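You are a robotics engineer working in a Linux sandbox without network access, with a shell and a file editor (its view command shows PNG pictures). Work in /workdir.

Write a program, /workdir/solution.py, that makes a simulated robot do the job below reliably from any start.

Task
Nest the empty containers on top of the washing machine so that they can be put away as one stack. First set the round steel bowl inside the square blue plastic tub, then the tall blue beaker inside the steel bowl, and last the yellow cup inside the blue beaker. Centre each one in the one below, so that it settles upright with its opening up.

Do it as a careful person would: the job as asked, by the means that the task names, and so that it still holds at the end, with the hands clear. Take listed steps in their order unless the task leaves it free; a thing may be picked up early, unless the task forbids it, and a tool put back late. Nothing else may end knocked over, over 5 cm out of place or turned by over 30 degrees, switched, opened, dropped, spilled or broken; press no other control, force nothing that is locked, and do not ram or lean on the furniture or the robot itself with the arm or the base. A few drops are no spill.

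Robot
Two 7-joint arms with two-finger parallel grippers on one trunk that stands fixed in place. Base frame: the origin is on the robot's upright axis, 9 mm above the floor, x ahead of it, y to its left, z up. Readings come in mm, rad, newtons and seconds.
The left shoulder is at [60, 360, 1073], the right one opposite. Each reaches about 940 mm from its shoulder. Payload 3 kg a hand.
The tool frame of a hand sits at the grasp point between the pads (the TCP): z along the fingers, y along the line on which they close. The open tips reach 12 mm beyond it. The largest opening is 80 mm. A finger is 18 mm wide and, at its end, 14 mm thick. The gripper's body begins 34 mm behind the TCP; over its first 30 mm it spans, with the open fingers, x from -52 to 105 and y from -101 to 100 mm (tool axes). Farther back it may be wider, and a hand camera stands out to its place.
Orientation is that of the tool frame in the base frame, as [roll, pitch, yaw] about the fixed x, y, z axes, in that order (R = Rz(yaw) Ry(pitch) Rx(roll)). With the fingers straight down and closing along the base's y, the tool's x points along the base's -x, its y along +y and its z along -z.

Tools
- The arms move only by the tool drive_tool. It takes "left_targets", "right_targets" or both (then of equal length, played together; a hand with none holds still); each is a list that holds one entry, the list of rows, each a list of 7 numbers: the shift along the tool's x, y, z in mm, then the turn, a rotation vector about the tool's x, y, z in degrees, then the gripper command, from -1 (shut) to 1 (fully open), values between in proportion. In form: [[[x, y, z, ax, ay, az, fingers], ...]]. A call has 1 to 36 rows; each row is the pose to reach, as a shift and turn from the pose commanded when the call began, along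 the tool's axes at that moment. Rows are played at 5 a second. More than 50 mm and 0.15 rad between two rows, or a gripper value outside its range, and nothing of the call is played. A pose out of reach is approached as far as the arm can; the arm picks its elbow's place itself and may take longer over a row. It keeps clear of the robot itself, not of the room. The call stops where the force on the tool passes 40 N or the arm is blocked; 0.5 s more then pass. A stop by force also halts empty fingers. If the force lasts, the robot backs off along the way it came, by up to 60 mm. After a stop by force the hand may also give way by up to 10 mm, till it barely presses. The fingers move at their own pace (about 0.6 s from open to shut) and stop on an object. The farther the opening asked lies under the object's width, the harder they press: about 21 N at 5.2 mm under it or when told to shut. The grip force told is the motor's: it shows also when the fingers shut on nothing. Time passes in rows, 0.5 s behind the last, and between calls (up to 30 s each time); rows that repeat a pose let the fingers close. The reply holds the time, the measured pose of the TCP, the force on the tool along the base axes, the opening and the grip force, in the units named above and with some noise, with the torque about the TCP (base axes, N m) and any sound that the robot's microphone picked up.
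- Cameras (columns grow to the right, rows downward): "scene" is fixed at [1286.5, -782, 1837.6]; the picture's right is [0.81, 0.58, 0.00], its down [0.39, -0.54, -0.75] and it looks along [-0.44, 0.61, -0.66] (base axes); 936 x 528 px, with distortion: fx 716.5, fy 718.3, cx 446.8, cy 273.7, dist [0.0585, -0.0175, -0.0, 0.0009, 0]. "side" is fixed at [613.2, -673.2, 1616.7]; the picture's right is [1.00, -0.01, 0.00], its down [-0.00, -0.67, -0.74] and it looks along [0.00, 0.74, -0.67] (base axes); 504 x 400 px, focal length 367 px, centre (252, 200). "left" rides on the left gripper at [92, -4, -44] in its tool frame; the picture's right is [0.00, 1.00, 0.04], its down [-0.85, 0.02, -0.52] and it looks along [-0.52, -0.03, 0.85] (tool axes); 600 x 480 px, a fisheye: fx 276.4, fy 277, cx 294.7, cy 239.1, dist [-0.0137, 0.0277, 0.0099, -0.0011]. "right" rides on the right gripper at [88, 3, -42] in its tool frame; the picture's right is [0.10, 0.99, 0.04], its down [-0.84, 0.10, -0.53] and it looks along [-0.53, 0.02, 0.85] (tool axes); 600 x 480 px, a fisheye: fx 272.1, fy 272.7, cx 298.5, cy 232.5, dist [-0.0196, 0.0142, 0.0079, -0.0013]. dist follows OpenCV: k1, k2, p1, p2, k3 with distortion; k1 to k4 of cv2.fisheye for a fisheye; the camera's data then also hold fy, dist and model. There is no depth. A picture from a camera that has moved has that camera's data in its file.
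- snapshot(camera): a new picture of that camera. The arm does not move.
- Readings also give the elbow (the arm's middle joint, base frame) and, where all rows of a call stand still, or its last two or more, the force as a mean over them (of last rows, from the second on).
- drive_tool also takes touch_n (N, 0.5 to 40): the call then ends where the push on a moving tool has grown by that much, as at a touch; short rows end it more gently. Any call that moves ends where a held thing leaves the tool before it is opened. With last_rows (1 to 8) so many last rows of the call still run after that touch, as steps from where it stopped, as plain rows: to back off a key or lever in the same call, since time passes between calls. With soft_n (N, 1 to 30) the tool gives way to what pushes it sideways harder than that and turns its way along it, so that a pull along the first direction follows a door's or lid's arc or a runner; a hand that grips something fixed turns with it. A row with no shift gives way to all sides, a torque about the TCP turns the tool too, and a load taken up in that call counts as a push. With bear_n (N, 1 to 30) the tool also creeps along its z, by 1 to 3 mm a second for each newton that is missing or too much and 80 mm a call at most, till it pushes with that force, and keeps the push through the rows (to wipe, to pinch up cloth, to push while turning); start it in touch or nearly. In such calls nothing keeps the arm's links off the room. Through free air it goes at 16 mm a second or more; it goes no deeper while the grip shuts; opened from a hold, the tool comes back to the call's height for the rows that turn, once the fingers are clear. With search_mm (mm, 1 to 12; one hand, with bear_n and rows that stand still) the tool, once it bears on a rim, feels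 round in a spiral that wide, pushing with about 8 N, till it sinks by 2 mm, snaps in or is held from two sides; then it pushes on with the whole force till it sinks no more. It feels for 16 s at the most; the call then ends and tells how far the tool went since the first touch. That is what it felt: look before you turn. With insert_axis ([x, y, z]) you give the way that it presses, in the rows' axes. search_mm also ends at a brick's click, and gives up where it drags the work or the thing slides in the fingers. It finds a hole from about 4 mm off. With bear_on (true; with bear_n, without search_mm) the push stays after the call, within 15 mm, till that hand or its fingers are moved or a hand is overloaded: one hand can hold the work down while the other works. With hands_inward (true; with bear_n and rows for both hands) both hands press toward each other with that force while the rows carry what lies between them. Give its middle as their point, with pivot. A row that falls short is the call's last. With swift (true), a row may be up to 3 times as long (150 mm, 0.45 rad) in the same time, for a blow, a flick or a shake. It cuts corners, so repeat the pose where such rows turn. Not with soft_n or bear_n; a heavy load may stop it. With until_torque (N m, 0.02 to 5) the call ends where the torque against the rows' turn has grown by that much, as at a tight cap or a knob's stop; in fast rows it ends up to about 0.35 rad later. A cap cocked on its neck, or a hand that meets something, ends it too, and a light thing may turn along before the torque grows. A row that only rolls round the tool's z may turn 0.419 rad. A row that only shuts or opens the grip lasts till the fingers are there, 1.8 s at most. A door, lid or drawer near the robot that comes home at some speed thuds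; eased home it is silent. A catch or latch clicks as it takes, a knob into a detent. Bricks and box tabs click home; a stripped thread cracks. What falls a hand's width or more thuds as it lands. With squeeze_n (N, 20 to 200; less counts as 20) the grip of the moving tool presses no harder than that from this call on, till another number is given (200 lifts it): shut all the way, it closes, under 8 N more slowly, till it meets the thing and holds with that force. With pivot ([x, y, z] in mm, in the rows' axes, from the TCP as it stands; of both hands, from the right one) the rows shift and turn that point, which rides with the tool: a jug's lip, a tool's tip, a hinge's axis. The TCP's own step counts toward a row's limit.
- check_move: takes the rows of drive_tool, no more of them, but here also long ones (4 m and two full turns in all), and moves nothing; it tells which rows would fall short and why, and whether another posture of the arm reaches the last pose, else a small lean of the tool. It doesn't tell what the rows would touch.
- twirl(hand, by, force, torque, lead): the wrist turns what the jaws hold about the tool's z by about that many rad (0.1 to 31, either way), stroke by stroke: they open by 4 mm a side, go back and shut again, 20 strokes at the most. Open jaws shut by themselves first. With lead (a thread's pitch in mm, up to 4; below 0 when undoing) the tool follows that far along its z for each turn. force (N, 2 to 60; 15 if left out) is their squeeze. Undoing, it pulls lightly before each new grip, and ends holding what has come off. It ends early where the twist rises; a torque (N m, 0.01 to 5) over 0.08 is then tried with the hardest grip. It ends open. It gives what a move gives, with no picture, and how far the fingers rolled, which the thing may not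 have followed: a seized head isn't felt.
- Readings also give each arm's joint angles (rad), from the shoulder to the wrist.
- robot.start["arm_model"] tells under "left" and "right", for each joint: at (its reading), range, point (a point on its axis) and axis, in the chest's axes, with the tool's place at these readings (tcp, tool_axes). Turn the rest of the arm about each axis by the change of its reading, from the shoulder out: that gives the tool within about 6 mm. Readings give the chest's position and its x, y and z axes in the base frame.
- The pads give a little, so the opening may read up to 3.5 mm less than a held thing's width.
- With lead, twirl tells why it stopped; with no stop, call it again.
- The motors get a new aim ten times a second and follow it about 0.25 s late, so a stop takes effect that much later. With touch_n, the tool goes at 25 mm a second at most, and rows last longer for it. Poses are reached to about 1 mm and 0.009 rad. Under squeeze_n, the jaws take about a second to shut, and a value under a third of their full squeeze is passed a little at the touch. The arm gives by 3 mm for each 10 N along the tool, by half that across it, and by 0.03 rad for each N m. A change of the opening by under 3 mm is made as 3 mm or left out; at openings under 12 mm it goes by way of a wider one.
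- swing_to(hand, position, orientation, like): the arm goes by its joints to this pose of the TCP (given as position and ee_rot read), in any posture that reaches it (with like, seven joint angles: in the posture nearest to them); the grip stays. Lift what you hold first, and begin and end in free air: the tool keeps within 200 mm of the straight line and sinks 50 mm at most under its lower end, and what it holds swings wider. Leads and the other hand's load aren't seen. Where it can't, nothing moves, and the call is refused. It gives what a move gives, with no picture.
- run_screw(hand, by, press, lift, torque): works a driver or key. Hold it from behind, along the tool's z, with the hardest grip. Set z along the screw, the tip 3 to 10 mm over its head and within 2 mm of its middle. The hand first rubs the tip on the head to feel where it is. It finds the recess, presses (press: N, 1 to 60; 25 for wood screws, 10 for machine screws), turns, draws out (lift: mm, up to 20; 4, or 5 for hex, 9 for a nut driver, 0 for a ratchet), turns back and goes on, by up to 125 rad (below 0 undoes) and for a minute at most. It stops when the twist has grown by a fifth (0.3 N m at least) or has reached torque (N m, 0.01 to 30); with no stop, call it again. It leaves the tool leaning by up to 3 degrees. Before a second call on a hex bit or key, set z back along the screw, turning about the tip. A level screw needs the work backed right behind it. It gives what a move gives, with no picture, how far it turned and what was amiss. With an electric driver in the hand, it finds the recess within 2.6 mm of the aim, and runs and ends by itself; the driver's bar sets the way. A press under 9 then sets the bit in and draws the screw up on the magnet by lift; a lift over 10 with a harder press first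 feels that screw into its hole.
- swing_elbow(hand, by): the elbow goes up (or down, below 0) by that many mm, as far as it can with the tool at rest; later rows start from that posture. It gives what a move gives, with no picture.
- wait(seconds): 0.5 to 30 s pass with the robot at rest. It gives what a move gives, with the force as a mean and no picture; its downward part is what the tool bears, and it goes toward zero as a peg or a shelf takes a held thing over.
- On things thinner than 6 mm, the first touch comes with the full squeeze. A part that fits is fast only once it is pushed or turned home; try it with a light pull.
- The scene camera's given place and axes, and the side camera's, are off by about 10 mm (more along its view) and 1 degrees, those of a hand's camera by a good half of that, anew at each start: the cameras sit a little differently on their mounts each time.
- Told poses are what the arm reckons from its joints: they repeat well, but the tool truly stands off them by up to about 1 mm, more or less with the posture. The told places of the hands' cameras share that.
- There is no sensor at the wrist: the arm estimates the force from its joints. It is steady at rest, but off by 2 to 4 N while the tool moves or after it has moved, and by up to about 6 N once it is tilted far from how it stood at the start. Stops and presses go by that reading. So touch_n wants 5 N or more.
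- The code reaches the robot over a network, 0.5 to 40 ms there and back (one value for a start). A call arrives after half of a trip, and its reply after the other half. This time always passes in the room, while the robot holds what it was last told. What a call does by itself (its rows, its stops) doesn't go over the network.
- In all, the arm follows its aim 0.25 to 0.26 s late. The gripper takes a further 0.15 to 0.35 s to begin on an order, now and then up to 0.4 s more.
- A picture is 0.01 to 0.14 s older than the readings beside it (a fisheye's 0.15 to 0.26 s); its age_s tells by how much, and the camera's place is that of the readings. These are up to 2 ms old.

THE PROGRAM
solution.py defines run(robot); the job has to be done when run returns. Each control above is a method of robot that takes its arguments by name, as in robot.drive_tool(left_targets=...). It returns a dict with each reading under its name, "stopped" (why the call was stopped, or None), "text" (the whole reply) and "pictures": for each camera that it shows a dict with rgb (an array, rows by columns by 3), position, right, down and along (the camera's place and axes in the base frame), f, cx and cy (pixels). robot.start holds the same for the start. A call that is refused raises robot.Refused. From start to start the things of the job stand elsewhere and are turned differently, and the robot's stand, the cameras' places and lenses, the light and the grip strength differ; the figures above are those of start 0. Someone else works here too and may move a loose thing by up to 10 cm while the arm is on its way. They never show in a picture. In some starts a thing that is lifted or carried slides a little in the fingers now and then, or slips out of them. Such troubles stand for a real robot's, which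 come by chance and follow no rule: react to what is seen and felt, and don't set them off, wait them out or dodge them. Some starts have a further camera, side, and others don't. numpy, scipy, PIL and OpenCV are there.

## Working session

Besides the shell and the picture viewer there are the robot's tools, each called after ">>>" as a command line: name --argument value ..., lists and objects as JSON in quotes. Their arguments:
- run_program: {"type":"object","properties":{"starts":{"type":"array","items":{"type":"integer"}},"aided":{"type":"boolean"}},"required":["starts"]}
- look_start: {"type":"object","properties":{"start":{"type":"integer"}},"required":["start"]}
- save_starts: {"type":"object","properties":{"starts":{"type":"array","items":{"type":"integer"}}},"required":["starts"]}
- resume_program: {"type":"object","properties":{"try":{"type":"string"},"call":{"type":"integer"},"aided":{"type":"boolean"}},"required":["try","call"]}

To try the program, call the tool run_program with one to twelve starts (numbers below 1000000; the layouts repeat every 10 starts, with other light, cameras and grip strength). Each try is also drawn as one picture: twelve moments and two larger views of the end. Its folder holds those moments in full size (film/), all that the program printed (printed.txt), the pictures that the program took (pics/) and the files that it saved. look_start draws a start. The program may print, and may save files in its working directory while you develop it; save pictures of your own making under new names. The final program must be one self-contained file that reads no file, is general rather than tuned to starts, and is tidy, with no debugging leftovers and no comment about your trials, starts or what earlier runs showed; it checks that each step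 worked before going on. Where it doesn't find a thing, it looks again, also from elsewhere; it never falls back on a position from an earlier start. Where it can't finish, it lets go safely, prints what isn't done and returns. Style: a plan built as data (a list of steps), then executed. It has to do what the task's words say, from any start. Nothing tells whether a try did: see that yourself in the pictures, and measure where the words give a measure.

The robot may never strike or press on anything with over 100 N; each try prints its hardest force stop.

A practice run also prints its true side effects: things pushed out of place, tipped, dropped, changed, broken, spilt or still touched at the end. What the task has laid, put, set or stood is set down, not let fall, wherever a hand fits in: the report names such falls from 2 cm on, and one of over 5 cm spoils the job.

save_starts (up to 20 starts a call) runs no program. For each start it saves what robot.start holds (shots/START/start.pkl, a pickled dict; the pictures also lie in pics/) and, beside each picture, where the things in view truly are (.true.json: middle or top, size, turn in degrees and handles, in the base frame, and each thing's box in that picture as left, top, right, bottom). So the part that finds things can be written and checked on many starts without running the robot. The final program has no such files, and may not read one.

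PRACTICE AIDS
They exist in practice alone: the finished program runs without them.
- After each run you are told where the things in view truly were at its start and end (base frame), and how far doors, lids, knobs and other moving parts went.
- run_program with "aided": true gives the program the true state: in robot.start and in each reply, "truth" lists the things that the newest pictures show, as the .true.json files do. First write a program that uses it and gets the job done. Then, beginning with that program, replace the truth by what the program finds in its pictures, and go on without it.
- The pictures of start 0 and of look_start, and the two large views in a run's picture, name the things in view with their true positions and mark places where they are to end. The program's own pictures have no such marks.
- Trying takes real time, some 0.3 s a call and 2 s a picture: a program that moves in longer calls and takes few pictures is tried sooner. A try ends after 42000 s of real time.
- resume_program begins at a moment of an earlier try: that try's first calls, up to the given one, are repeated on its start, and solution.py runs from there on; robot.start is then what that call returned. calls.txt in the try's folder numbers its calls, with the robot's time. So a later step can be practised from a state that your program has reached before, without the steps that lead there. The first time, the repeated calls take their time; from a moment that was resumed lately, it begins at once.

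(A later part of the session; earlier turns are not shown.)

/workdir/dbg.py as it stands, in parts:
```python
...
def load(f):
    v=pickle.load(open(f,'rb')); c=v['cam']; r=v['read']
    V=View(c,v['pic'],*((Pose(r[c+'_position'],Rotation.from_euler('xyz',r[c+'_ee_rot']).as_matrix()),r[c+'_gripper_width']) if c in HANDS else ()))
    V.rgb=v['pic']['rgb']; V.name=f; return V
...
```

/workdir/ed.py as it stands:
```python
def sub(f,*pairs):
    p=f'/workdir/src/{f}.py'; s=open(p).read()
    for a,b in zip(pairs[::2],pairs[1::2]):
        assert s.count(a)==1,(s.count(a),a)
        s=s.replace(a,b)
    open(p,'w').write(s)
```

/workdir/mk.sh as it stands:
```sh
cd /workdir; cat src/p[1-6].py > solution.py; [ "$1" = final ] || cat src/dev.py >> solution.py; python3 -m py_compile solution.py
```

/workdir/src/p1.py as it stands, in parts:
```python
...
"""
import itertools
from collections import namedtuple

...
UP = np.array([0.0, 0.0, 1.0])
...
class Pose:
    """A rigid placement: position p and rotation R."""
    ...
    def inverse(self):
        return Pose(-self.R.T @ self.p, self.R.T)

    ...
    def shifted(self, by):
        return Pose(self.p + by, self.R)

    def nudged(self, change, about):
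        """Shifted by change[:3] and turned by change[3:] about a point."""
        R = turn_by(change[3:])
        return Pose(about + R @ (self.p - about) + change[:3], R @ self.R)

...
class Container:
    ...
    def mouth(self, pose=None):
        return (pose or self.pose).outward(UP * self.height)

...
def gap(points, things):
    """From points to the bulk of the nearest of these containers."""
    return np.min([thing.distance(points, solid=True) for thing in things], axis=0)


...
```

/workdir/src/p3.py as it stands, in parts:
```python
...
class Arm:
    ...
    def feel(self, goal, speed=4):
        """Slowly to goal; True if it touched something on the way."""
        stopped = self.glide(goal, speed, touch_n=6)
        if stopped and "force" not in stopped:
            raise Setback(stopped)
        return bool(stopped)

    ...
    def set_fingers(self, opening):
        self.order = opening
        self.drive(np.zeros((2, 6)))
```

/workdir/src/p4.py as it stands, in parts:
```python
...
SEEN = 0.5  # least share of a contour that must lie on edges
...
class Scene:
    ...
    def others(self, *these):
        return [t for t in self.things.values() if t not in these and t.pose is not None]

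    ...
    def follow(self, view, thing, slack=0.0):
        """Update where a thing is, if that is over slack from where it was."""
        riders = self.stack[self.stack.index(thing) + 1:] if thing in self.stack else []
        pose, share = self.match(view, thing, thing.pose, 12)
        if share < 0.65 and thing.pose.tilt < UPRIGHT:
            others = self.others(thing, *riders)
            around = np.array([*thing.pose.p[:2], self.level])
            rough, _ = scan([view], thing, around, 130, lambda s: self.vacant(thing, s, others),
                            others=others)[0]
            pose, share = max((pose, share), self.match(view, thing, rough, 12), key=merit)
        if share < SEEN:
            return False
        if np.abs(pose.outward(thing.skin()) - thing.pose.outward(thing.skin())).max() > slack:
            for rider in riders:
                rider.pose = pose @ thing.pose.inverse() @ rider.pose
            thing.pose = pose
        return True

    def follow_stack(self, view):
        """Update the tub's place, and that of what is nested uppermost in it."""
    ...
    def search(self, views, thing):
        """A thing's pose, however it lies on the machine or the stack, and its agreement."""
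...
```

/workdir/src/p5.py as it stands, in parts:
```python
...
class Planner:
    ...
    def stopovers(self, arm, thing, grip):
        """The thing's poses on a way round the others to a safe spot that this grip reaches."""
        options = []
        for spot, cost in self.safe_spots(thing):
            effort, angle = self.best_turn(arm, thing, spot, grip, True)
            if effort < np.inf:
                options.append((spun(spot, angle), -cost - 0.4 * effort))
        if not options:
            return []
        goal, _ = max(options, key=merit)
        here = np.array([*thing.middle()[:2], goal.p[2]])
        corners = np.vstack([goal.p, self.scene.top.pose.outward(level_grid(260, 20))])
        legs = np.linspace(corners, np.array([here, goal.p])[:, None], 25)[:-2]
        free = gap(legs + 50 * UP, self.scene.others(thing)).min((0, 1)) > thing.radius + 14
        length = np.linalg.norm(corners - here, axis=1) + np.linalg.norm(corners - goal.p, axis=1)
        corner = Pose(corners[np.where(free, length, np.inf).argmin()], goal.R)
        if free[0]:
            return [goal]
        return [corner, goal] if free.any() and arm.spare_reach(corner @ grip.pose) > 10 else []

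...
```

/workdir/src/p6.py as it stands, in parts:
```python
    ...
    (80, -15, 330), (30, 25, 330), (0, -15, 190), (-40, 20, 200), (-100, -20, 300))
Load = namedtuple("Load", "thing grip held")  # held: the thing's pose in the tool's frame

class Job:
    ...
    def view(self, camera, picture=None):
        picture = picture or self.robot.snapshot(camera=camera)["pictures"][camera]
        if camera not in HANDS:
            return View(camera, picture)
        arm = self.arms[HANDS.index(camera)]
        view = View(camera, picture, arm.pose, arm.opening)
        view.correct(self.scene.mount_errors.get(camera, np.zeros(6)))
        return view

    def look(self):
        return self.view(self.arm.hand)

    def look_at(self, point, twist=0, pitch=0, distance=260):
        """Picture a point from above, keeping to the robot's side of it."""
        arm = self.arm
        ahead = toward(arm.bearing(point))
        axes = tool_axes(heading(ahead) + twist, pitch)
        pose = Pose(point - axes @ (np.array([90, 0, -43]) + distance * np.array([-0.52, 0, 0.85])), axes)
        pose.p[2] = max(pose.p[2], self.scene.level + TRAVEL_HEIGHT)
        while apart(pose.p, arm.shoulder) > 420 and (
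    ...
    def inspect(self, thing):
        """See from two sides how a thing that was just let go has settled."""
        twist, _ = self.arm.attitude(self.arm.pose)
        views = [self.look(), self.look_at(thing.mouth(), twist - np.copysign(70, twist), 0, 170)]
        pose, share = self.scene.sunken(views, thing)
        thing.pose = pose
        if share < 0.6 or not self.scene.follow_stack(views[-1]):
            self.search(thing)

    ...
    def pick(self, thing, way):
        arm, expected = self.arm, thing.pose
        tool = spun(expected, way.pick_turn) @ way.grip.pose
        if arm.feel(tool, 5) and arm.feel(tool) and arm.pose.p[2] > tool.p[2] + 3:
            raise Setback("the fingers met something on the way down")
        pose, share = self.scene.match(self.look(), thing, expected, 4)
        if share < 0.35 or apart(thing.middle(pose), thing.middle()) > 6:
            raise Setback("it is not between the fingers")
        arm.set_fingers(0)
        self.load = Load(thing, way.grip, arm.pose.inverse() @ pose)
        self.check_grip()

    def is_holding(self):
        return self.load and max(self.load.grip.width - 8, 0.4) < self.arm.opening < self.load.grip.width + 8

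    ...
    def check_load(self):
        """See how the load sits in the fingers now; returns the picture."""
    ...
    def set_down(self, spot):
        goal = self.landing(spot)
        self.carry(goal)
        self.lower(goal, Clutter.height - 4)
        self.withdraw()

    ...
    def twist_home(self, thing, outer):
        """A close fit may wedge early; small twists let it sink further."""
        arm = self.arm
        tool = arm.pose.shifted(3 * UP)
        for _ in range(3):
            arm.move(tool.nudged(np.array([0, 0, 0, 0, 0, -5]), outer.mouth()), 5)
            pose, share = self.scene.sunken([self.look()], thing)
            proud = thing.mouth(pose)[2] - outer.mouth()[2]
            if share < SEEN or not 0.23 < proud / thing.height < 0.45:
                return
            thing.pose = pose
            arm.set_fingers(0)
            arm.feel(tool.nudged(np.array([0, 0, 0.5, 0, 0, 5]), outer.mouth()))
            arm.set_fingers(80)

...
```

```bash
cd /workdir && cp -r src src_v3 && cat off.py lg.sh sh.py t8.py t7.py && ls runs | tail -30
```

```text
exec(''.join(open(f'src/p{i}.py').read() for i in range(1,7))+open('dbg.py').read())
from tr import start,layout,truth
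class FR:
    def __init__(s,n): s.start=start(n)
def truejob(s):
    j=Job(FR(s)); T=layout(s); sc=j.scene; sc.level=T['bowl']['foot_top_z'][0]
    for k,c in sc.things.items(): c.pose=Pose([*T[k]['centre'][:2],sc.level],turn('z',T[k]['yaw']))
    sc.find_top([j.view(c,p) for c,p in j.robot.start['pictures'].items()]); return j
def loadw(d,n):
    w=pickle.load(open(f'runs/{d}/w{n:03d}.pkl','rb')); P=lambda p:p and Pose(*p)
    v=View(w['cam'],w['pic'],P(w['tool']),w['opening']); v.rgb=w['pic']['rgb']; v.n=n
    if w['mount'] is not None: v.correct(w['mount'])
    sc=Scene(); sc.level=w['level']; sc.top.pose=P(w['top']); sc.stack=[sc.things[k] for k in w['stack']]
    if w['mount'] is not None: sc.mount_errors[w['cam']]=w['mount']
    for k,(p,s) in w['things'].items(): sc.things[k].pose=P(p); sc.things[k].scale=s
    return v,sc
for d in "$@"; do echo == $d; grep -E "measure_hold|scan \(\(v[0-9]+\),|left the|PRINT|sunken|thud" runs/$d/log.txt | sed -E 's/ tilt 0.0//g; s/ +/ /g; s/sunken \(., /S /; s/measure_hold \(., /H /; s/ [0-9.]+s$//; s/ tilt / t/g' | cut -c1-230; done
exec(open('off.py').read())
import sys
L=[]
for a in sys.argv[2:]:
    d,ns=a.split(':')
    for n in ns.split(','):
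        v,sc=loadw(d,int(n)); im=np.zeros((480,600,3),'u1'); r=v.rgb
        if r.shape[1]>600: r=cv2.resize(r,(600,338))
        im[:r.shape[0],:r.shape[1]]=r
        cv2.putText(im,f'{d[4:]} {n}',(5,18),0,.6,(255,255,0),2); L.append(im)
L=[cv2.resize(i,(450,360),interpolation=cv2.INTER_AREA) for i in L]
sheet(L,int(sys.argv[1]))
exec(open('off.py').read())
from multiprocessing import Pool
def one(a):
    x,y=a; j=truejob(3); sc=j.scene; t=sc.things['beaker']
    for k in ('bowl','cup','tub'): sc.things[k].pose=Pose([2000,0,0])
    goal=[(Pose([776,213,sc.level]),0)]; o=''
    if sc.over_edge(np.array([x,y,0]))>-20: return ' '*12
    for h in range(0,360,30):
        t.pose=t.resting(88,h).shifted([x,y,sc.level]); w=j.planner.transfer(t,goal,None)
        o+='.' if not w else (w.arm.hand[0].upper() if w.grip.pose.R[0,2]>0 else w.arm.hand[0])
    return o
with Pool(2) as P:
    print()
    for x in (1000,900,800,700,600,500): print(x,' | '.join(P.map(one,[(x,y) for y in (400,270,140,10,-120)])))
exec(open('off.py').read())
import time
L=[]
for d in ['009_start1','009_start2','009_start3','009_start4','009_start5','010_start16','009_start7','010_start18','010_start9','010_start20']:
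    s=int(d[9:]); ns=eval([l for l in open(f'runs/{d}/log.txt') if l.startswith('CAL')][0].split('True ')[1].split(']')[0]+']')
    v,sc=loadw(d,ns[-1]+1); vs=[loadw(d,n)[0] for n in ns]
    m=np.array(eval('['+[l for l in open(f'runs/{d}/log.txt') if l.startswith('CAL')][0].split('[')[2].split(']')[0]+']'))
    for w in vs: w.correct(m)
    j=Job(FR(s)); j.scene=j.planner.scene=sc; t0=time.time(); sc.find_clutter(vs)
    im=np.full((360,360,3),255,'u1'); px=lambda p:tuple(np.int32(180+.55*sc.top.pose.inward(np.array(p))[:2]*[1,-1]).tolist())
    for t in [sc.top,*sc.others()]: cv2.polylines(im,[np.array([px(p) for p in t.pose.outward(t.ring(0,t.radii[-1]))])],True,(0,0,0))
    for p in sc.clutter.tree.data: cv2.circle(im,px(p),3,(0,160,0),-1)
    cv2.line(im,(180,180),px(np.zeros(3)),(220,220,220)); arm=None; out=''
    for a,b,c in (('bowl','tub',(120,120,120)),('beaker','bowl',(0,0,255)),('cup','beaker',(220,170,0))):
        t,o=sc.things[a],sc.things[b]; w=j.planner.transfer(t,[(sc.seat(t,o),0)],arm); arm=w.arm
        sos=j.planner.stopovers(arm,t,w.grip); so=sos[0]; arm.pose=spun(t.pose,w.pick_turn)@w.grip.pose
        r=j.planner.route(arm,t,w.grip.pose.inverse(),so@w.grip.pose)
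        out+=f' {a} {w.cost:.1f} {arm.hand} p{np.degrees(np.arcsin(w.grip.pose.R[0,2])):.0f} h{r[0].p[2]-arm.pose.p[2]:.0f} n{len(sos)} e{-sc.over_edge(sos[-1].p):.0f}'
        cv2.line(im,px(t.pose.p),px(so.p),c); cv2.circle(im,px(so.p),int(.55*t.radius),c); t.pose=sc.seat(t,o); sc.stack.append(t)
    print(s,out,round(time.time()-t0,1)); L.append(im)
sheet(L,5)
007_start0
007_start4
007_start5
008_start10
008_start11
008_start12
008_start13
008_start14
008_start15
008_start17
008_start19
009_start1
009_start2
009_start3
009_start4
009_start5
009_start7
010_start16
010_start18
010_start2
010_start20
010_start21
010_start3
010_start8
010_start9
011_start8
012_start16
013_start1
013_start3
013_start5
```

```bash
cd /workdir && cat > e1.py <<'EOF'
from ed import sub
sub('p5','''        free = gap(legs + 50 * UP, self.scene.others(thing)).min((0, 1)) > thing.radius + 14
''','''        others = self.scene.others(thing)
        margin = min(thing.radius + 14, gap(here + 50 * UP, others) - 1)
        free = gap(legs + 50 * UP, others).min((0, 1)) > margin
''')
sub('p4','''            for rider in riders:
                rider.pose = pose @ thing.pose.inverse() @ rider.pose
''','''            for rider in riders:
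                rider.pose = rider.pose.shifted(pose.p - thing.pose.p)
''')
sub('p6','''Load = namedtuple("Load", "thing grip held")  # held: the thing's pose in the tool's frame''',
'''Load = namedtuple("Load", "thing grip held")  # held: the thing's pose in the tool's frame''',
'''        if share < 0.6 or not''','''        if share < SEEN or not''',
'''            scene.follow_stack(views[-1])
            pose, share = scene.search(views, thing)''','''            any(map(scene.follow_stack, views))
            pose, share = scene.search(views, thing)''',
'''            arm.set_fingers(0)
            arm.feel(tool.nudged(np.array([0, 0, 0.5, 0, 0, 5]), outer.mouth()))
''','''            arm.set_fingers(0)
            arm.feel(tool.nudged(np.array([0, 0, 0.5, 0, 0, 5]), outer.mouth()))
''',
'''        arm = self.arm
        if self.load:
            arm.set_fingers(0)
            thing, grip, held = self.load
            thing.pose = arm.pose @ held
            if self.is_holding():
                self.check_load()
                self.set_down(Pose(self.planner.stopovers(arm, thing, grip)[-1].p))
            self.load = None
''','''        arm = self.arm
        if self.load:
            arm.set_fingers(0)
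            thing, grip, held = self.load
            thing.pose = arm.pose @ held
            with contextlib.suppress(Setback):
                self.check_load()
                for spot in self.planner.stopovers(arm, thing, grip)[-1:]:
                    self.set_down(Pose(spot.p))
        if self.is_holding():
            with contextlib.suppress(Setback):
                arm.feel(arm.pose.shifted(UP * (self.scene.level - (arm.pose @ self.load.held).p[2] - 5)))
            arm.set_fingers(self.load.grip.release)
        self.load = None
''')
sub('p1','import itertools\n','import contextlib\nimport itertools\n')
EOF
python3 e1.py && sh mk.sh
```

```text
(no output)
```

>>> run_program --starts '[8,16,21]'

```text
start 8: the program ran to its end; ended at 178 s after 80 calls; force stops 0; side effects: none; picture: runs/014_start8/film.png
truly, at the start (base frame, mm): steel bowl middle [852.0, -101.0, 875.0], turned -118.0 degrees; dryer cup top [663.0, 111.0, 851.0], turned -42.0 degrees; tooth mug middle [599.0, 267.0, 895.0], turned 100.0 degrees; soda bowl top [852.0, -101.0, 851.0], turned -118.0 degrees; rinsing cup middle [485.0, 180.0, 885.0], turned -153.0 degrees; tooth mug top [599.0, 267.0, 852.0], turned 100.0 degrees; toothpaste tube middle [609.0, 662.0, 1358.0], turned -43.0 degrees
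truly, at the end (base frame, mm): steel bowl middle [664.0, 111.0, 879.0], turned -83.0 degrees; dryer cup top [662.0, 111.0, 851.0], turned -42.0 degrees; tooth mug middle [666.0, 112.0, 903.0], turned 72.0 degrees; soda bowl top [664.0, 111.0, 855.0], turned -83.0 degrees; rinsing cup middle [666.0, 112.0, 927.0], turned -175.0 degrees; tooth mug top [666.0, 112.0, 860.0], turned 72.0 degrees; toothpaste tube middle [609.0, 662.0, 1358.0], turned -43.0 degrees; basin tap lever middle [543.0, 767.0, 990.0], turned to -0.0 degrees (shut 0.0, open 22.0); basin plug middle [593.0, 709.0, 858.0], turned -6.0 degrees
truly, parts that move: basin tap lever turns from 0 (shut) to 22 (open) degrees: -0 at the start, -0 to -0 on the way, -0 at the end; washing machine programme dial turns from 0 (shut) to 240 (open) degrees: -0 at the start, -0 to -0 on the way, -0 at the end; washing machine detergent drawer slides from 0 (shut) to 240 (open) mm: 0 at the start, 0 to 0 on the way, 0 at the end; washing machine start button slides from 0 (shut) to 3 (open) mm: -0 at the start, -0 to -0 on the way, -0 at the end; sensor soap dispenser power button slides from 0 (shut) to 3 (open) mm: -0 at the start, -0 to -0 on the way, -0 at the end

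start 16: the program ran to its end; ended at 327 s after 122 calls; force stops 0; side effects: tooth mug tipped; dryer cup was pushed out of place; picture: runs/014_start16/film.png
truly, at the start (base frame, mm): steel bowl middle [836.0, -156.0, 878.0], turned -165.0 degrees; dryer cup top [746.0, 110.0, 854.0], turned -121.0 degrees; tooth mug middle [717.0, 296.0, 897.0], turned -148.0 degrees; soda bowl top [836.0, -156.0, 854.0], turned -165.0 degrees; rinsing cup middle [591.0, 22.0, 887.0], turned -132.0 degrees; tooth mug top [717.0, 296.0, 855.0], turned -148.0 degrees; toothpaste tube middle [616.0, 648.0, 1361.0], turned -46.0 degrees; basin tap lever middle [555.0, 756.0, 993.0], turned to -0.0 degrees (shut 0.0, open 22.0); dryer water tank middle [746.0, 110.0, 885.0], turned -121.0 degrees
truly, at the end (base frame, mm): steel bowl middle [468.0, -325.0, 32.0], turned 126.0 degrees; dryer cup top [466.0, -319.0, 4.0], turned -133.0 degrees; tooth mug middle [815.0, -9.0, 880.0], turned -97.0 degrees; soda bowl top [468.0, -325.0, 8.0], turned 126.0 degrees; rinsing cup middle [578.0, 6.0, 887.0], turned -160.0 degrees; tooth mug top [772.0, -8.0, 878.0], turned -97.0 degrees; toothpaste tube middle [616.0, 648.0, 1361.0], turned -46.0 degrees; basin tap lever middle [555.0, 756.0, 993.0], turned to -0.0 degrees (shut 0.0, open 22.0); basin plug middle [632.0, 719.0, 860.0], turned -66.0 degrees
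truly, parts that move: basin tap lever turns from 0 (shut) to 22 (open) degrees: -0 at the start, -0 to -0 on the way, -0 at the end
beaker: the bowl is not where it was
beaker: no hand reaches it
beaker: no hand reaches it
beaker: no hand reaches it
beaker: no hand reaches it
beaker: no hand reaches it
not done: nest {'inner': 'beaker', 'outer': 'bowl'} the beaker would not settle in the bowl

start 21: the program ran to its end; ended at 194 s after 87 calls; force stops 0; side effects: none; picture: runs/014_start21/film.png
truly, at the start (base frame, mm): steel bowl middle [845.0, -31.0, 883.0], turned 71.0 degrees; dryer cup top [744.0, 154.0, 859.0], turned 50.0 degrees; tooth mug middle [771.0, 326.0, 902.0], turned 66.0 degrees; soda bowl top [845.0, -31.0, 859.0], turned 71.0 degrees; rinsing cup middle [552.0, 157.0, 892.0], turned -1.0 degrees; tooth mug top [771.0, 326.0, 860.0], turned 66.0 degrees; dryer water tank middle [744.0, 154.0, 890.0], turned 50.0 degrees; washing machine programme dial middle [637.0, -26.0, 767.0], turned to -0.0 degrees (shut 0.0, open 240.0); laundry capsule middle [853.0, 342.0, 864.0], turned 50.0 degrees
truly, at the end (base frame, mm): steel bowl middle [746.0, 150.0, 887.0], turned 11.0 degrees; dryer cup top [744.0, 154.0, 859.0], turned 50.0 degrees; tooth mug middle [747.0, 150.0, 910.0], turned 50.0 degrees; soda bowl top [746.0, 150.0, 863.0], turned 11.0 degrees; rinsing cup middle [747.0, 150.0, 935.0], turned 8.0 degrees; tooth mug top [747.0, 150.0, 868.0], turned 50.0 degrees; basin tap lever middle [501.0, 804.0, 998.0], turned to -0.0 degrees (shut 0.0, open 22.0); basin plug middle [573.0, 789.0, 865.0], turned -28.0 degrees
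truly, parts that move: washing machine programme dial turns from 0 (shut) to 240 (open) degrees: -0 at the start, -0 to -0 on the way, -0 at the end; washing machine detergent drawer slides from 0 (shut) to 240 (open) mm: 0 at the start, 0 to 0 on the way, 0 at the end; basin tap lever turns from 0 (shut) to 22 (open) degrees: -0 at the start, -0 to -0 on the way, -0 at the end
```

View /workdir/runs/014_start16/film.png

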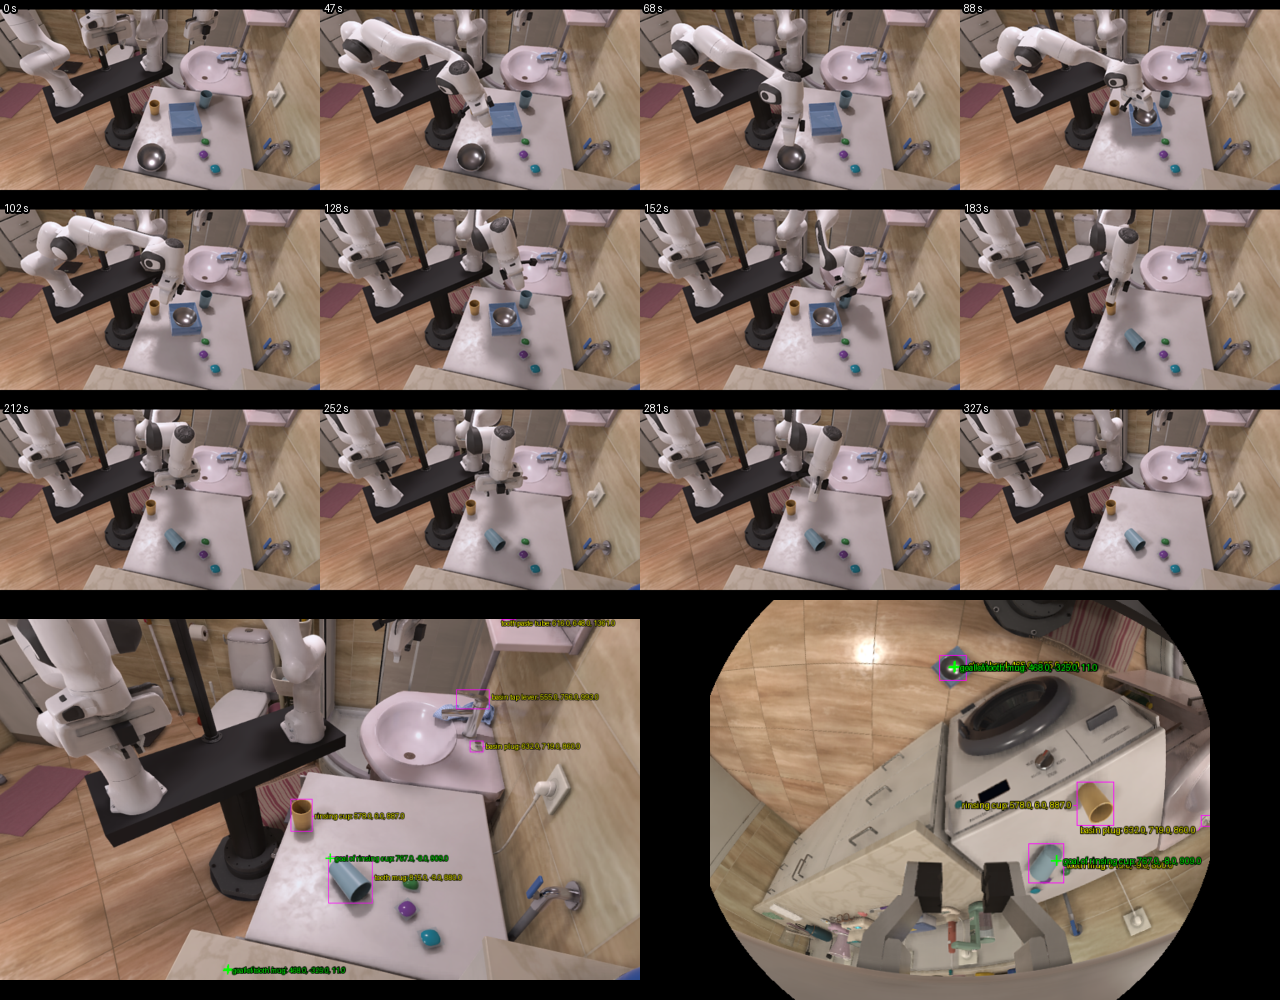

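```bash
cd /workdir && grep -vE "^   fit" runs/014_start16/log.txt | sed -E 's/ +/ /g' | cut -c1-220 | sed -n 1,135p
```

```text
VIEW 1 scene
VIEW 2 right
VIEW 3 left
VIEW 4 side
 scan ((v1, v2, v3, v4), tub, [500. 0. 850.], 1100) -> (P[750. 120. 850.] tilt 0.0, 0.63) 18.9s
 scan ((v1, v2, v3, v4), cup, [750. 120. 850.], 550) -> (P[594. 30. 850.] tilt 0.0, 0.64) 1.9s
 scan ((v1, v2, v3, v4), beaker, [750. 120. 850.], 550) -> (P[726. 306. 850.] tilt 0.0, 0.59) 1.8s
 scan ((v1, v2, v3, v4), bowl, [750. 120. 850.], 550) -> (P[ 840. -144. 850.] tilt 0.0, 0.42) 1.7s
 scan ((v1, v2, v3, v4), machine top, [727.5 78. 850. ], 250) -> (P[797.5 128. 850. ] tilt 0.0, 0.56) 5.2s
 transfer (., bowl) -> (8.49, right, grip[0.0, -0.27, -0.96], 54, P[750. 120. 854.] tilt 0.0) 0.3s
t32.1 left n9 at [ 393.5 517.9 1162.9] tw -0 lean 0 w 80.2 F [0.7 0.9 0.1] 
t35.7 right n15 at [ 681.5 -3.1 1133.2] tw -81 lean 15 w 80.2 F [-0.1 -0.9 0. ] 
VIEW 5 right
t40.1 right n19 at [ 605.1 38. 1063.3] tw -38 lean 25 w 80.2 F [-0.7 1.6 -1.7] 
VIEW 6 right
t43.7 right n15 at [ 677.1 -24.6 1025.4] tw -0 lean 15 w 80.2 F [-0.7 0.3 1.6] 
VIEW 7 right
t47.5 right n16 at [ 759.4 -21.1 1025.4] tw 43 lean 20 w 80.2 F [-1.2 -0.1 -0.9] 
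VIEW 8 right
t52.1 right n20 at [ 712.5 6.5 1104.2] tw 99 lean 20 w 80.2 F [-0.7 0.4 -1.6] 
VIEW 9 right
CAL right True [5, 6, 7, 8, 9] [-0.77, 0.46, 5.78, 0.14, 0.41, -0.12] 849.4 {'tub': ([746.9, 111.2, 849.4], [1.0, 1.001, 0.999]), 'cup': ([590.9, 22.6, 849.4], [0.999, 0.999, 1.007]), 'beaker': ([716.9, 296.6, 849.4], [0
 scan ((v5, v6, v7, v8, v9), machine top, [723. 68.9 849.4], 250) -> (P[793. 128.9 849.4] tilt 0.0, 0.57) 6.5s
 transfer (., bowl) -> (6.33, right, grip[0.0, -0.27, -0.96], 50, P[746.9 111.2 853.4] tilt 0.0) 0.3s
t62.6 right n2 at [ 712.5 6.4 1104.2] tw 99 lean 20 w 39.9 F [-0.7 0.3 -1.6] 
t66.7 right n18 at [ 792.4 -116.4 1019.3] tw 32 lean 16 w 39.9 F [-0.7 0.2 -0.7] 
t68.1 right n4 at [ 792.3 -116.6 968.6] tw 31 lean 15 w 39.9 F [-0.5 0.8 -1.4] 
VIEW 10 right
 scan ((v10), bowl, [ 837.4 -154.8 849.4], 130) -> (P[ 837.4 -148.8 849.4] tilt 0.0, 0.52) 0.0s
t69.6 right n4 at [ 792.3 -117.3 933.9] tw 32 lean 16 w 39.9 F [-0.6 0.4 -1.5] 
VIEW 11 right
t72.4 right n11 {'touch_n': 6} at [ 791.7 -117.1 899.5] tw 32 lean 16 w 39.9 F [ 0.2 2. -0.6] 
VIEW 12 right
t74.0 right n2 at [ 791.6 -117.1 899.9] tw 32 lean 16 w 3.0 F [0.1 2. 0.3] 
 stopovers () -> (P[799.4 -75.3 849.4] tilt 0.0) 0.3s
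 route () -> (P[ 791.6 -117.1 925. ] tilt 164.3, P[752.4 -40.8 925. ] tilt 164.3) 0.0s
t75.6 right n4 at [ 791.1 -117.2 925.2] tw 32 lean 16 w 3.0 F [ 0.5 0.7 -2.8] 
t77.7 right n8 at [752.3 -40.8 924.1] tw 29 lean 16 w 3.0 F [-0.6 0.5 -1.7] 
VIEW 13 right
HOLD bowl v13 [1.3 0.2 1. ] [ 0.1 -0. 0. ]
 route () -> (P[752.3 -40.8 982.1] tilt 164.3, P[692.8 103.3 988.3] tilt 168.4) 0.0s
t79.6 right n6 at [752.7 -40.4 982. ] tw 29 lean 16 w 3.0 F [-1.4 0.6 -2.1] 
t82.8 right n13 at [693. 103.4 988.1] tw 64 lean 11 w 3.0 F [-0.5 1.4 -1.1] 
VIEW 14 right
HOLD bowl v14 [-0.3 -0.1 -0.3] [-0.2 -0.3 0.1]
t84.0 right n3 at [692. 103.5 980.6] tw 64 lean 12 w 3.0 F [-1. 0.3 -1.1] 
t88.3 right n19 {'touch_n': 6} at [692.4 103.2 918.4] tw 64 lean 12 w 3.0 F [-1.1 0.5 -1. ] 
t91.4 right n18 {'touch_n': 6} at [693.2 104.1 907.1] tw 64 lean 13 w 3.0 F [-0.2 0.3 0. ] stopped in row 13 (right hand): the force on the tool changed by as much as was asked; the commanded pose now 
t92.8 right n2 at [693. 103.3 905.6] tw 64 lean 12 w 17.9 F [-1. 0.4 -0.8] 
t94.5 right n6 at [688.1 102.4 930.7] tw 64 lean 12 w 17.9 F [-1.3 -1.3 -0.2] 
t96.0 right n5 at [688.4 102.6 990.5] tw 64 lean 12 w 17.9 F [-1.4 0.1 -1.1] 
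VIEW 15 right
t97.4 right n4 at [ 688.4 102.2 1018.7] tw 64 lean 12 w 17.9 F [-1.8 0.6 -0.4] 
t101.6 right n18 at [ 686.8 69. 1025.1] tw -6 lean 0 w 17.9 F [-1.9 0. 0.3] 
VIEW 16 right
 sunken (., (v15, v16), bowl) -> (P[749.2 113. 852.8] tilt 0.0, 0.78) 0.2s
 is_nested (., bowl, tub) -> True 0.0s
 transfer (., beaker) -> (2.27, left, grip[0.0, 0.0, -1.0], 354, P[749.2 113. 856.8] tilt 0.0) 0.8s
t106.8 right n18 at [ 426.2 -316.8 1164.1] tw -1 lean 0 w 17.9 F [-0.6 0.8 1. ] 
t111.1 left n19 at [ 730.7 157.9 1136.9] tw 82 lean 15 w 80.2 F [-1. 0.5 -0.9] 
VIEW 17 left
t115.5 left n19 at [ 570.1 130.8 1067.1] tw 39 lean 25 w 80.2 F [-0.9 3.7 0.6] 
VIEW 18 left
t119.1 left n15 at [ 730.8 176.6 1024. ] tw 0 lean 15 w 80.2 F [-0.8 1. 0.6] 
VIEW 19 left
t122.9 left n16 at [ 705.9 220.8 1024.4] tw -43 lean 20 w 80.2 F [ 0.1 0. -0.2] 
VIEW 20 left
t127.5 left n20 at [ 734. 165. 1108.5] tw -99 lean 20 w 80.2 F [1. 2.6 0.4] 
VIEW 21 left
CAL left True [17, 18, 19, 20, 21] [-0.58, 0.54, -5.85, -0.48, 0.54, 0.25] 849.1 {'tub': ([746.4, 109.7, 849.1], [0.999, 1.001, 0.998]), 'cup': ([590.4, 21.4, 849.1], [0.996, 0.996, 1.005]), 'beaker': ([716.4, 295.3, 849
 scan ((v17, v18, v19, v20, v21), machine top, [700.4 134.3 849.1], 250) -> (P[790.4 114.3 849.1] tilt 0.0, 0.57) 9.9s
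 transfer (., beaker) -> (0.30, left, grip[0.0, 0.0, -1.0], 354, P[748.6 111. 856.5] tilt 0.0) 0.8s
t143.3 left n13 at [ 724.9 236.9 1059.1] tw -44 lean 9 w 80.2 F [0.3 1.8 1.5] 
t146.4 left n13 at [ 716.6 294.9 1018.9] tw -0 lean 0 w 80.2 F [ 0.2 2.4 -0.6] 
t147.6 left n3 at [715.7 295.2 998.6] tw -0 lean 0 w 80.2 F [0.1 1. 1.2] 
VIEW 22 left
t149.0 left n4 at [715.6 295. 964.2] tw -1 lean 0 w 80.2 F [ 0.9 1.2 -1.3] 
VIEW 23 left
t151.8 left n11 {'touch_n': 6} at [715.7 295.5 929.5] tw 0 lean 0 w 80.2 F [-0.6 3. 1. ] 
VIEW 24 left
t153.9 left n2 at [715.7 295.4 929.5] tw -0 lean 0 w 61.9 F [-0.7 3. 1. ] 
 stopovers () -> (P[788.6 241.9 849.1] tilt 0.0) 0.4s
 route () -> (P[715.7 295.4 954.2] tilt 179.6, P[789.3 242.5 954.2] tilt 179.6) 0.0s
t155.7 left n4 at [715.2 295.3 955.1] tw 0 lean 0 w 61.6 F [0.7 2.9 1.4] 
t157.8 left n8 at [789.1 242. 955. ] tw 31 lean 0 w 61.6 F [-1.2 3.1 3.4] 
VIEW 25 left
HOLD beaker v25 [ 3.3 0.4 -1.2] [-0.1 0.9 0. ]
 route () -> (P[ 789.1 242. 1009.5] tilt 179.7, P[ 751.6 110.6 1009.1] tilt 179.4) 0.0s
t159.7 left n6 at [ 789.4 242.4 1008.1] tw 31 lean 0 w 61.6 F [-1. 2.5 -1.2] 
t162.4 left n11 at [ 751.5 110.8 1008.6] tw 12 lean 1 w 61.6 F [-0.1 2.8 0.4] 
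VIEW 26 left
HOLD beaker v26 [0. 0. 0.] [-0. 0. 0.]
 scan ((v26), tub, [746.4 109.7 849.1], 130) -> (P[716.4 9.7 849.1] tilt 0.0, 0.75) 0.4s
 route () -> (P[ 751.5 110.8 1005.2] tilt 179.2, P[ 717.6 13.9 1005.1] tilt 179.4) 0.0s
t164.2 left n3 at [ 751.3 111. 1005.3] tw 12 lean 1 w 61.6 F [-0.4 0.7 -2.1] 
t166.7 left n10 at [ 717.6 13.8 1005.3] tw -22 lean 1 w 61.6 F [-2.1 2. -0.8] 
VIEW 27 left
HOLD beaker v27 [ 0. -0. 0.] [0. 0. 0.]
 scan ((v27), tub, [713.5 14.8 849.1], 130) -> (P[653.5 -85.2 849.1] tilt 0.0, 0.60) 0.4s
 route () -> (P[ 717.6 13.8 1009.2] tilt 179.3, P[ 668.4 -78.3 1009.1] tilt 179.4) 0.0s
t168.4 left n3 at [ 718. 13.4 1008.8] tw -22 lean 1 w 61.6 F [ 0.7 0.7 -0.6] 
t170.7 left n9 at [ 668.1 -77.9 1008.7] tw -12 lean 1 w 61.6 F [-1.9 0.7 -1.2] heard: thud
VIEW 28 left
HOLD beaker v28 [ 4.9 -2.2 0.9] [ 1. 2.1 -0. ]
 scan ((v28), tub, [664.4 -77.5 849.1], 130) -> (P[ 794.4 -197.5 849.1] tilt 0.0, 0.19) 0.3s
PRINT beaker: the bowl is not where it was
t172.1 left n2 at [ 668.2 -77.9 1008.7] tw -12 lean 1 w 61.6 F [-1.9 0.7 -1.5] 
VIEW 29 left
HOLD beaker v29 [-0.5 -0.6 2.9] [ 1.2 1.2 -0. ]
 stopovers () -> (P[738.7 100. 849.1] tilt 0.0) 0.4s
 route () -> (P[ 668.2 -77.9 1014.8] tilt 179.3, P[ 741.1 98.8 1013.3] tilt 175.4) 0.0s
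t173.8 left n3 at [ 668.3 -77.6 1014.9] tw -12 lean 1 w 61.6 F [1.1 2. 0.4] 
t176.0 left n15 at [ 712. 29.3 1013.6] tw -4 lean 3 w 0.0 F [-1. 0.6 -1.4] stopped in row 8 (left hand): the held thing left the tool; the commanded pose is now the measured one
t177.1 left n3 at [ 712.2 29.2 1023.9] tw -4 lean 3 w 0.0 F [ 0.6 0.2 -0.2] 
t178.7 left n2 at [ 712.3 29.2 1023.9] tw -4 lean 3 w 79.8 F [ 0.7 0.1 -0.2] 
t182.8 left n18 at [ 676.4 -24.4 1088.9] tw 72 lean 12 w 79.8 F [0.8 2. 1.4] 
VIEW 30 left
t187.0 left n18 at [ 657.1 16.8 1089.7] tw 0 lean 12 w 79.8 F [0.9 1.2 1.2] 
VIEW 31 left
t192.0 left n22 at [ 720.2 10.9 1088.3] tw -92 lean 12 w 79.8 F [0.6 1.3 0. ] 
VIEW 32 left
 scan ((v30), tub, [664.4 -77.5 849.1], 130) -> (P[ 754.4 -127.5 849.1] tilt 0.0, 0.24) 0.4s
 scan ((v31), tub, [664.4 -77.5 849.1], 130) -> (P[774.4 -57.5 849.1] tilt 0.0, 0.26) 0.4s
 scan ((v32), tub, [664.4 -77.5 849.1], 130) -> (P[794.4 -67.5 849.1] tilt 0.0, 0.24) 0.4s
 scan ((v30, v31, v32), beaker, [790.4 114.3 849.1], 370) -> (P[766.6 -13.7 878. ] tilt 88.0, 0.68) 3.7s
 search (., (v30, v31, v32), beaker) -> (P[767.9 -9.1 876.2] tilt 88.0, 0.83) 4.3s
 is_nested (., bowl, tub) -> True 0.0s
 is_nested (., beaker, bowl) -> False 0.0s
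 transfer (., beaker) -> None 0.1s
PRINT beaker: no hand reaches it
t198.7 left n2 at [ 720.2 11. 1088.3] tw -92 lean 12 w 79.8 F [0.5 1.6 0.1] 
t203.0 left n19 at [ 717.9 29.2 1089.5] tw -4 lean 2 w 79.8 F [-0.3 1.4 -0.5] 
t207.3 left n19 at [ 714.7 44. 1088. ] tw 72 lean 12 w 79.8 F [-2.2 -0.2 1.8] 
VIEW 33 left
t211.5 left n18 at [ 691.1 83. 1089.6] tw 0 lean 12 w 79.8 F [ 1. 0.9 -0.1] 
```

```bash
cd /workdir && python3 sh.py 3 014_start16:24,25,26,27,28,29; grep -A3 -E "VIEW 2[5-9] " runs/014_start16/log.txt | grep -E "fit|HOLD" | cut -c1-200
```

```text
   fit ((v25), beaker, P[788.4 241.2 875.9] tilt 0.2) -> (P[785.2 240.3 877.1] tilt 0.9, 0.51) 0.0s
HOLD beaker v25 [ 3.3  0.4 -1.2] [-0.1  0.9  0. ]
   fit ((v25), tub, P[746.4 109.7 849.1] tilt 0.0) -> (P[745.8 109.5 849.6] tilt 0.0, 0.94) 0.0s
   fit ((v26), beaker, P[748.7 111.3 930.7] tilt 0.2) -> (P[742.3 112.9 933. ] tilt 0.6, 0.32) 0.0s
HOLD beaker v26 [0. 0. 0.] [-0.  0.  0.]
   fit ((v27), beaker, P[715.3  15.8 927.4] tilt 0.3) -> (P[712.   21.4 929.4] tilt 0.9, 0.32) 0.0s
HOLD beaker v27 [ 0. -0.  0.] [0. 0. 0.]
   fit ((v28), beaker, P[666.3 -75.3 930.8] tilt 0.4) -> (P[661.4 -73.2 929.8] tilt 2.2, 0.40) 0.0s
HOLD beaker v28 [ 4.9 -2.2  0.9] [ 1.   2.1 -0. ]
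   fit ((v29), beaker, P[661.5 -73.2 929.8] tilt 2.2) -> (P[661.4 -74.  926.8] tilt 3.8, 0.41) 0.0s
HOLD beaker v29 [-0.5 -0.6  2.9] [ 1.2  1.2 -0. ]
```

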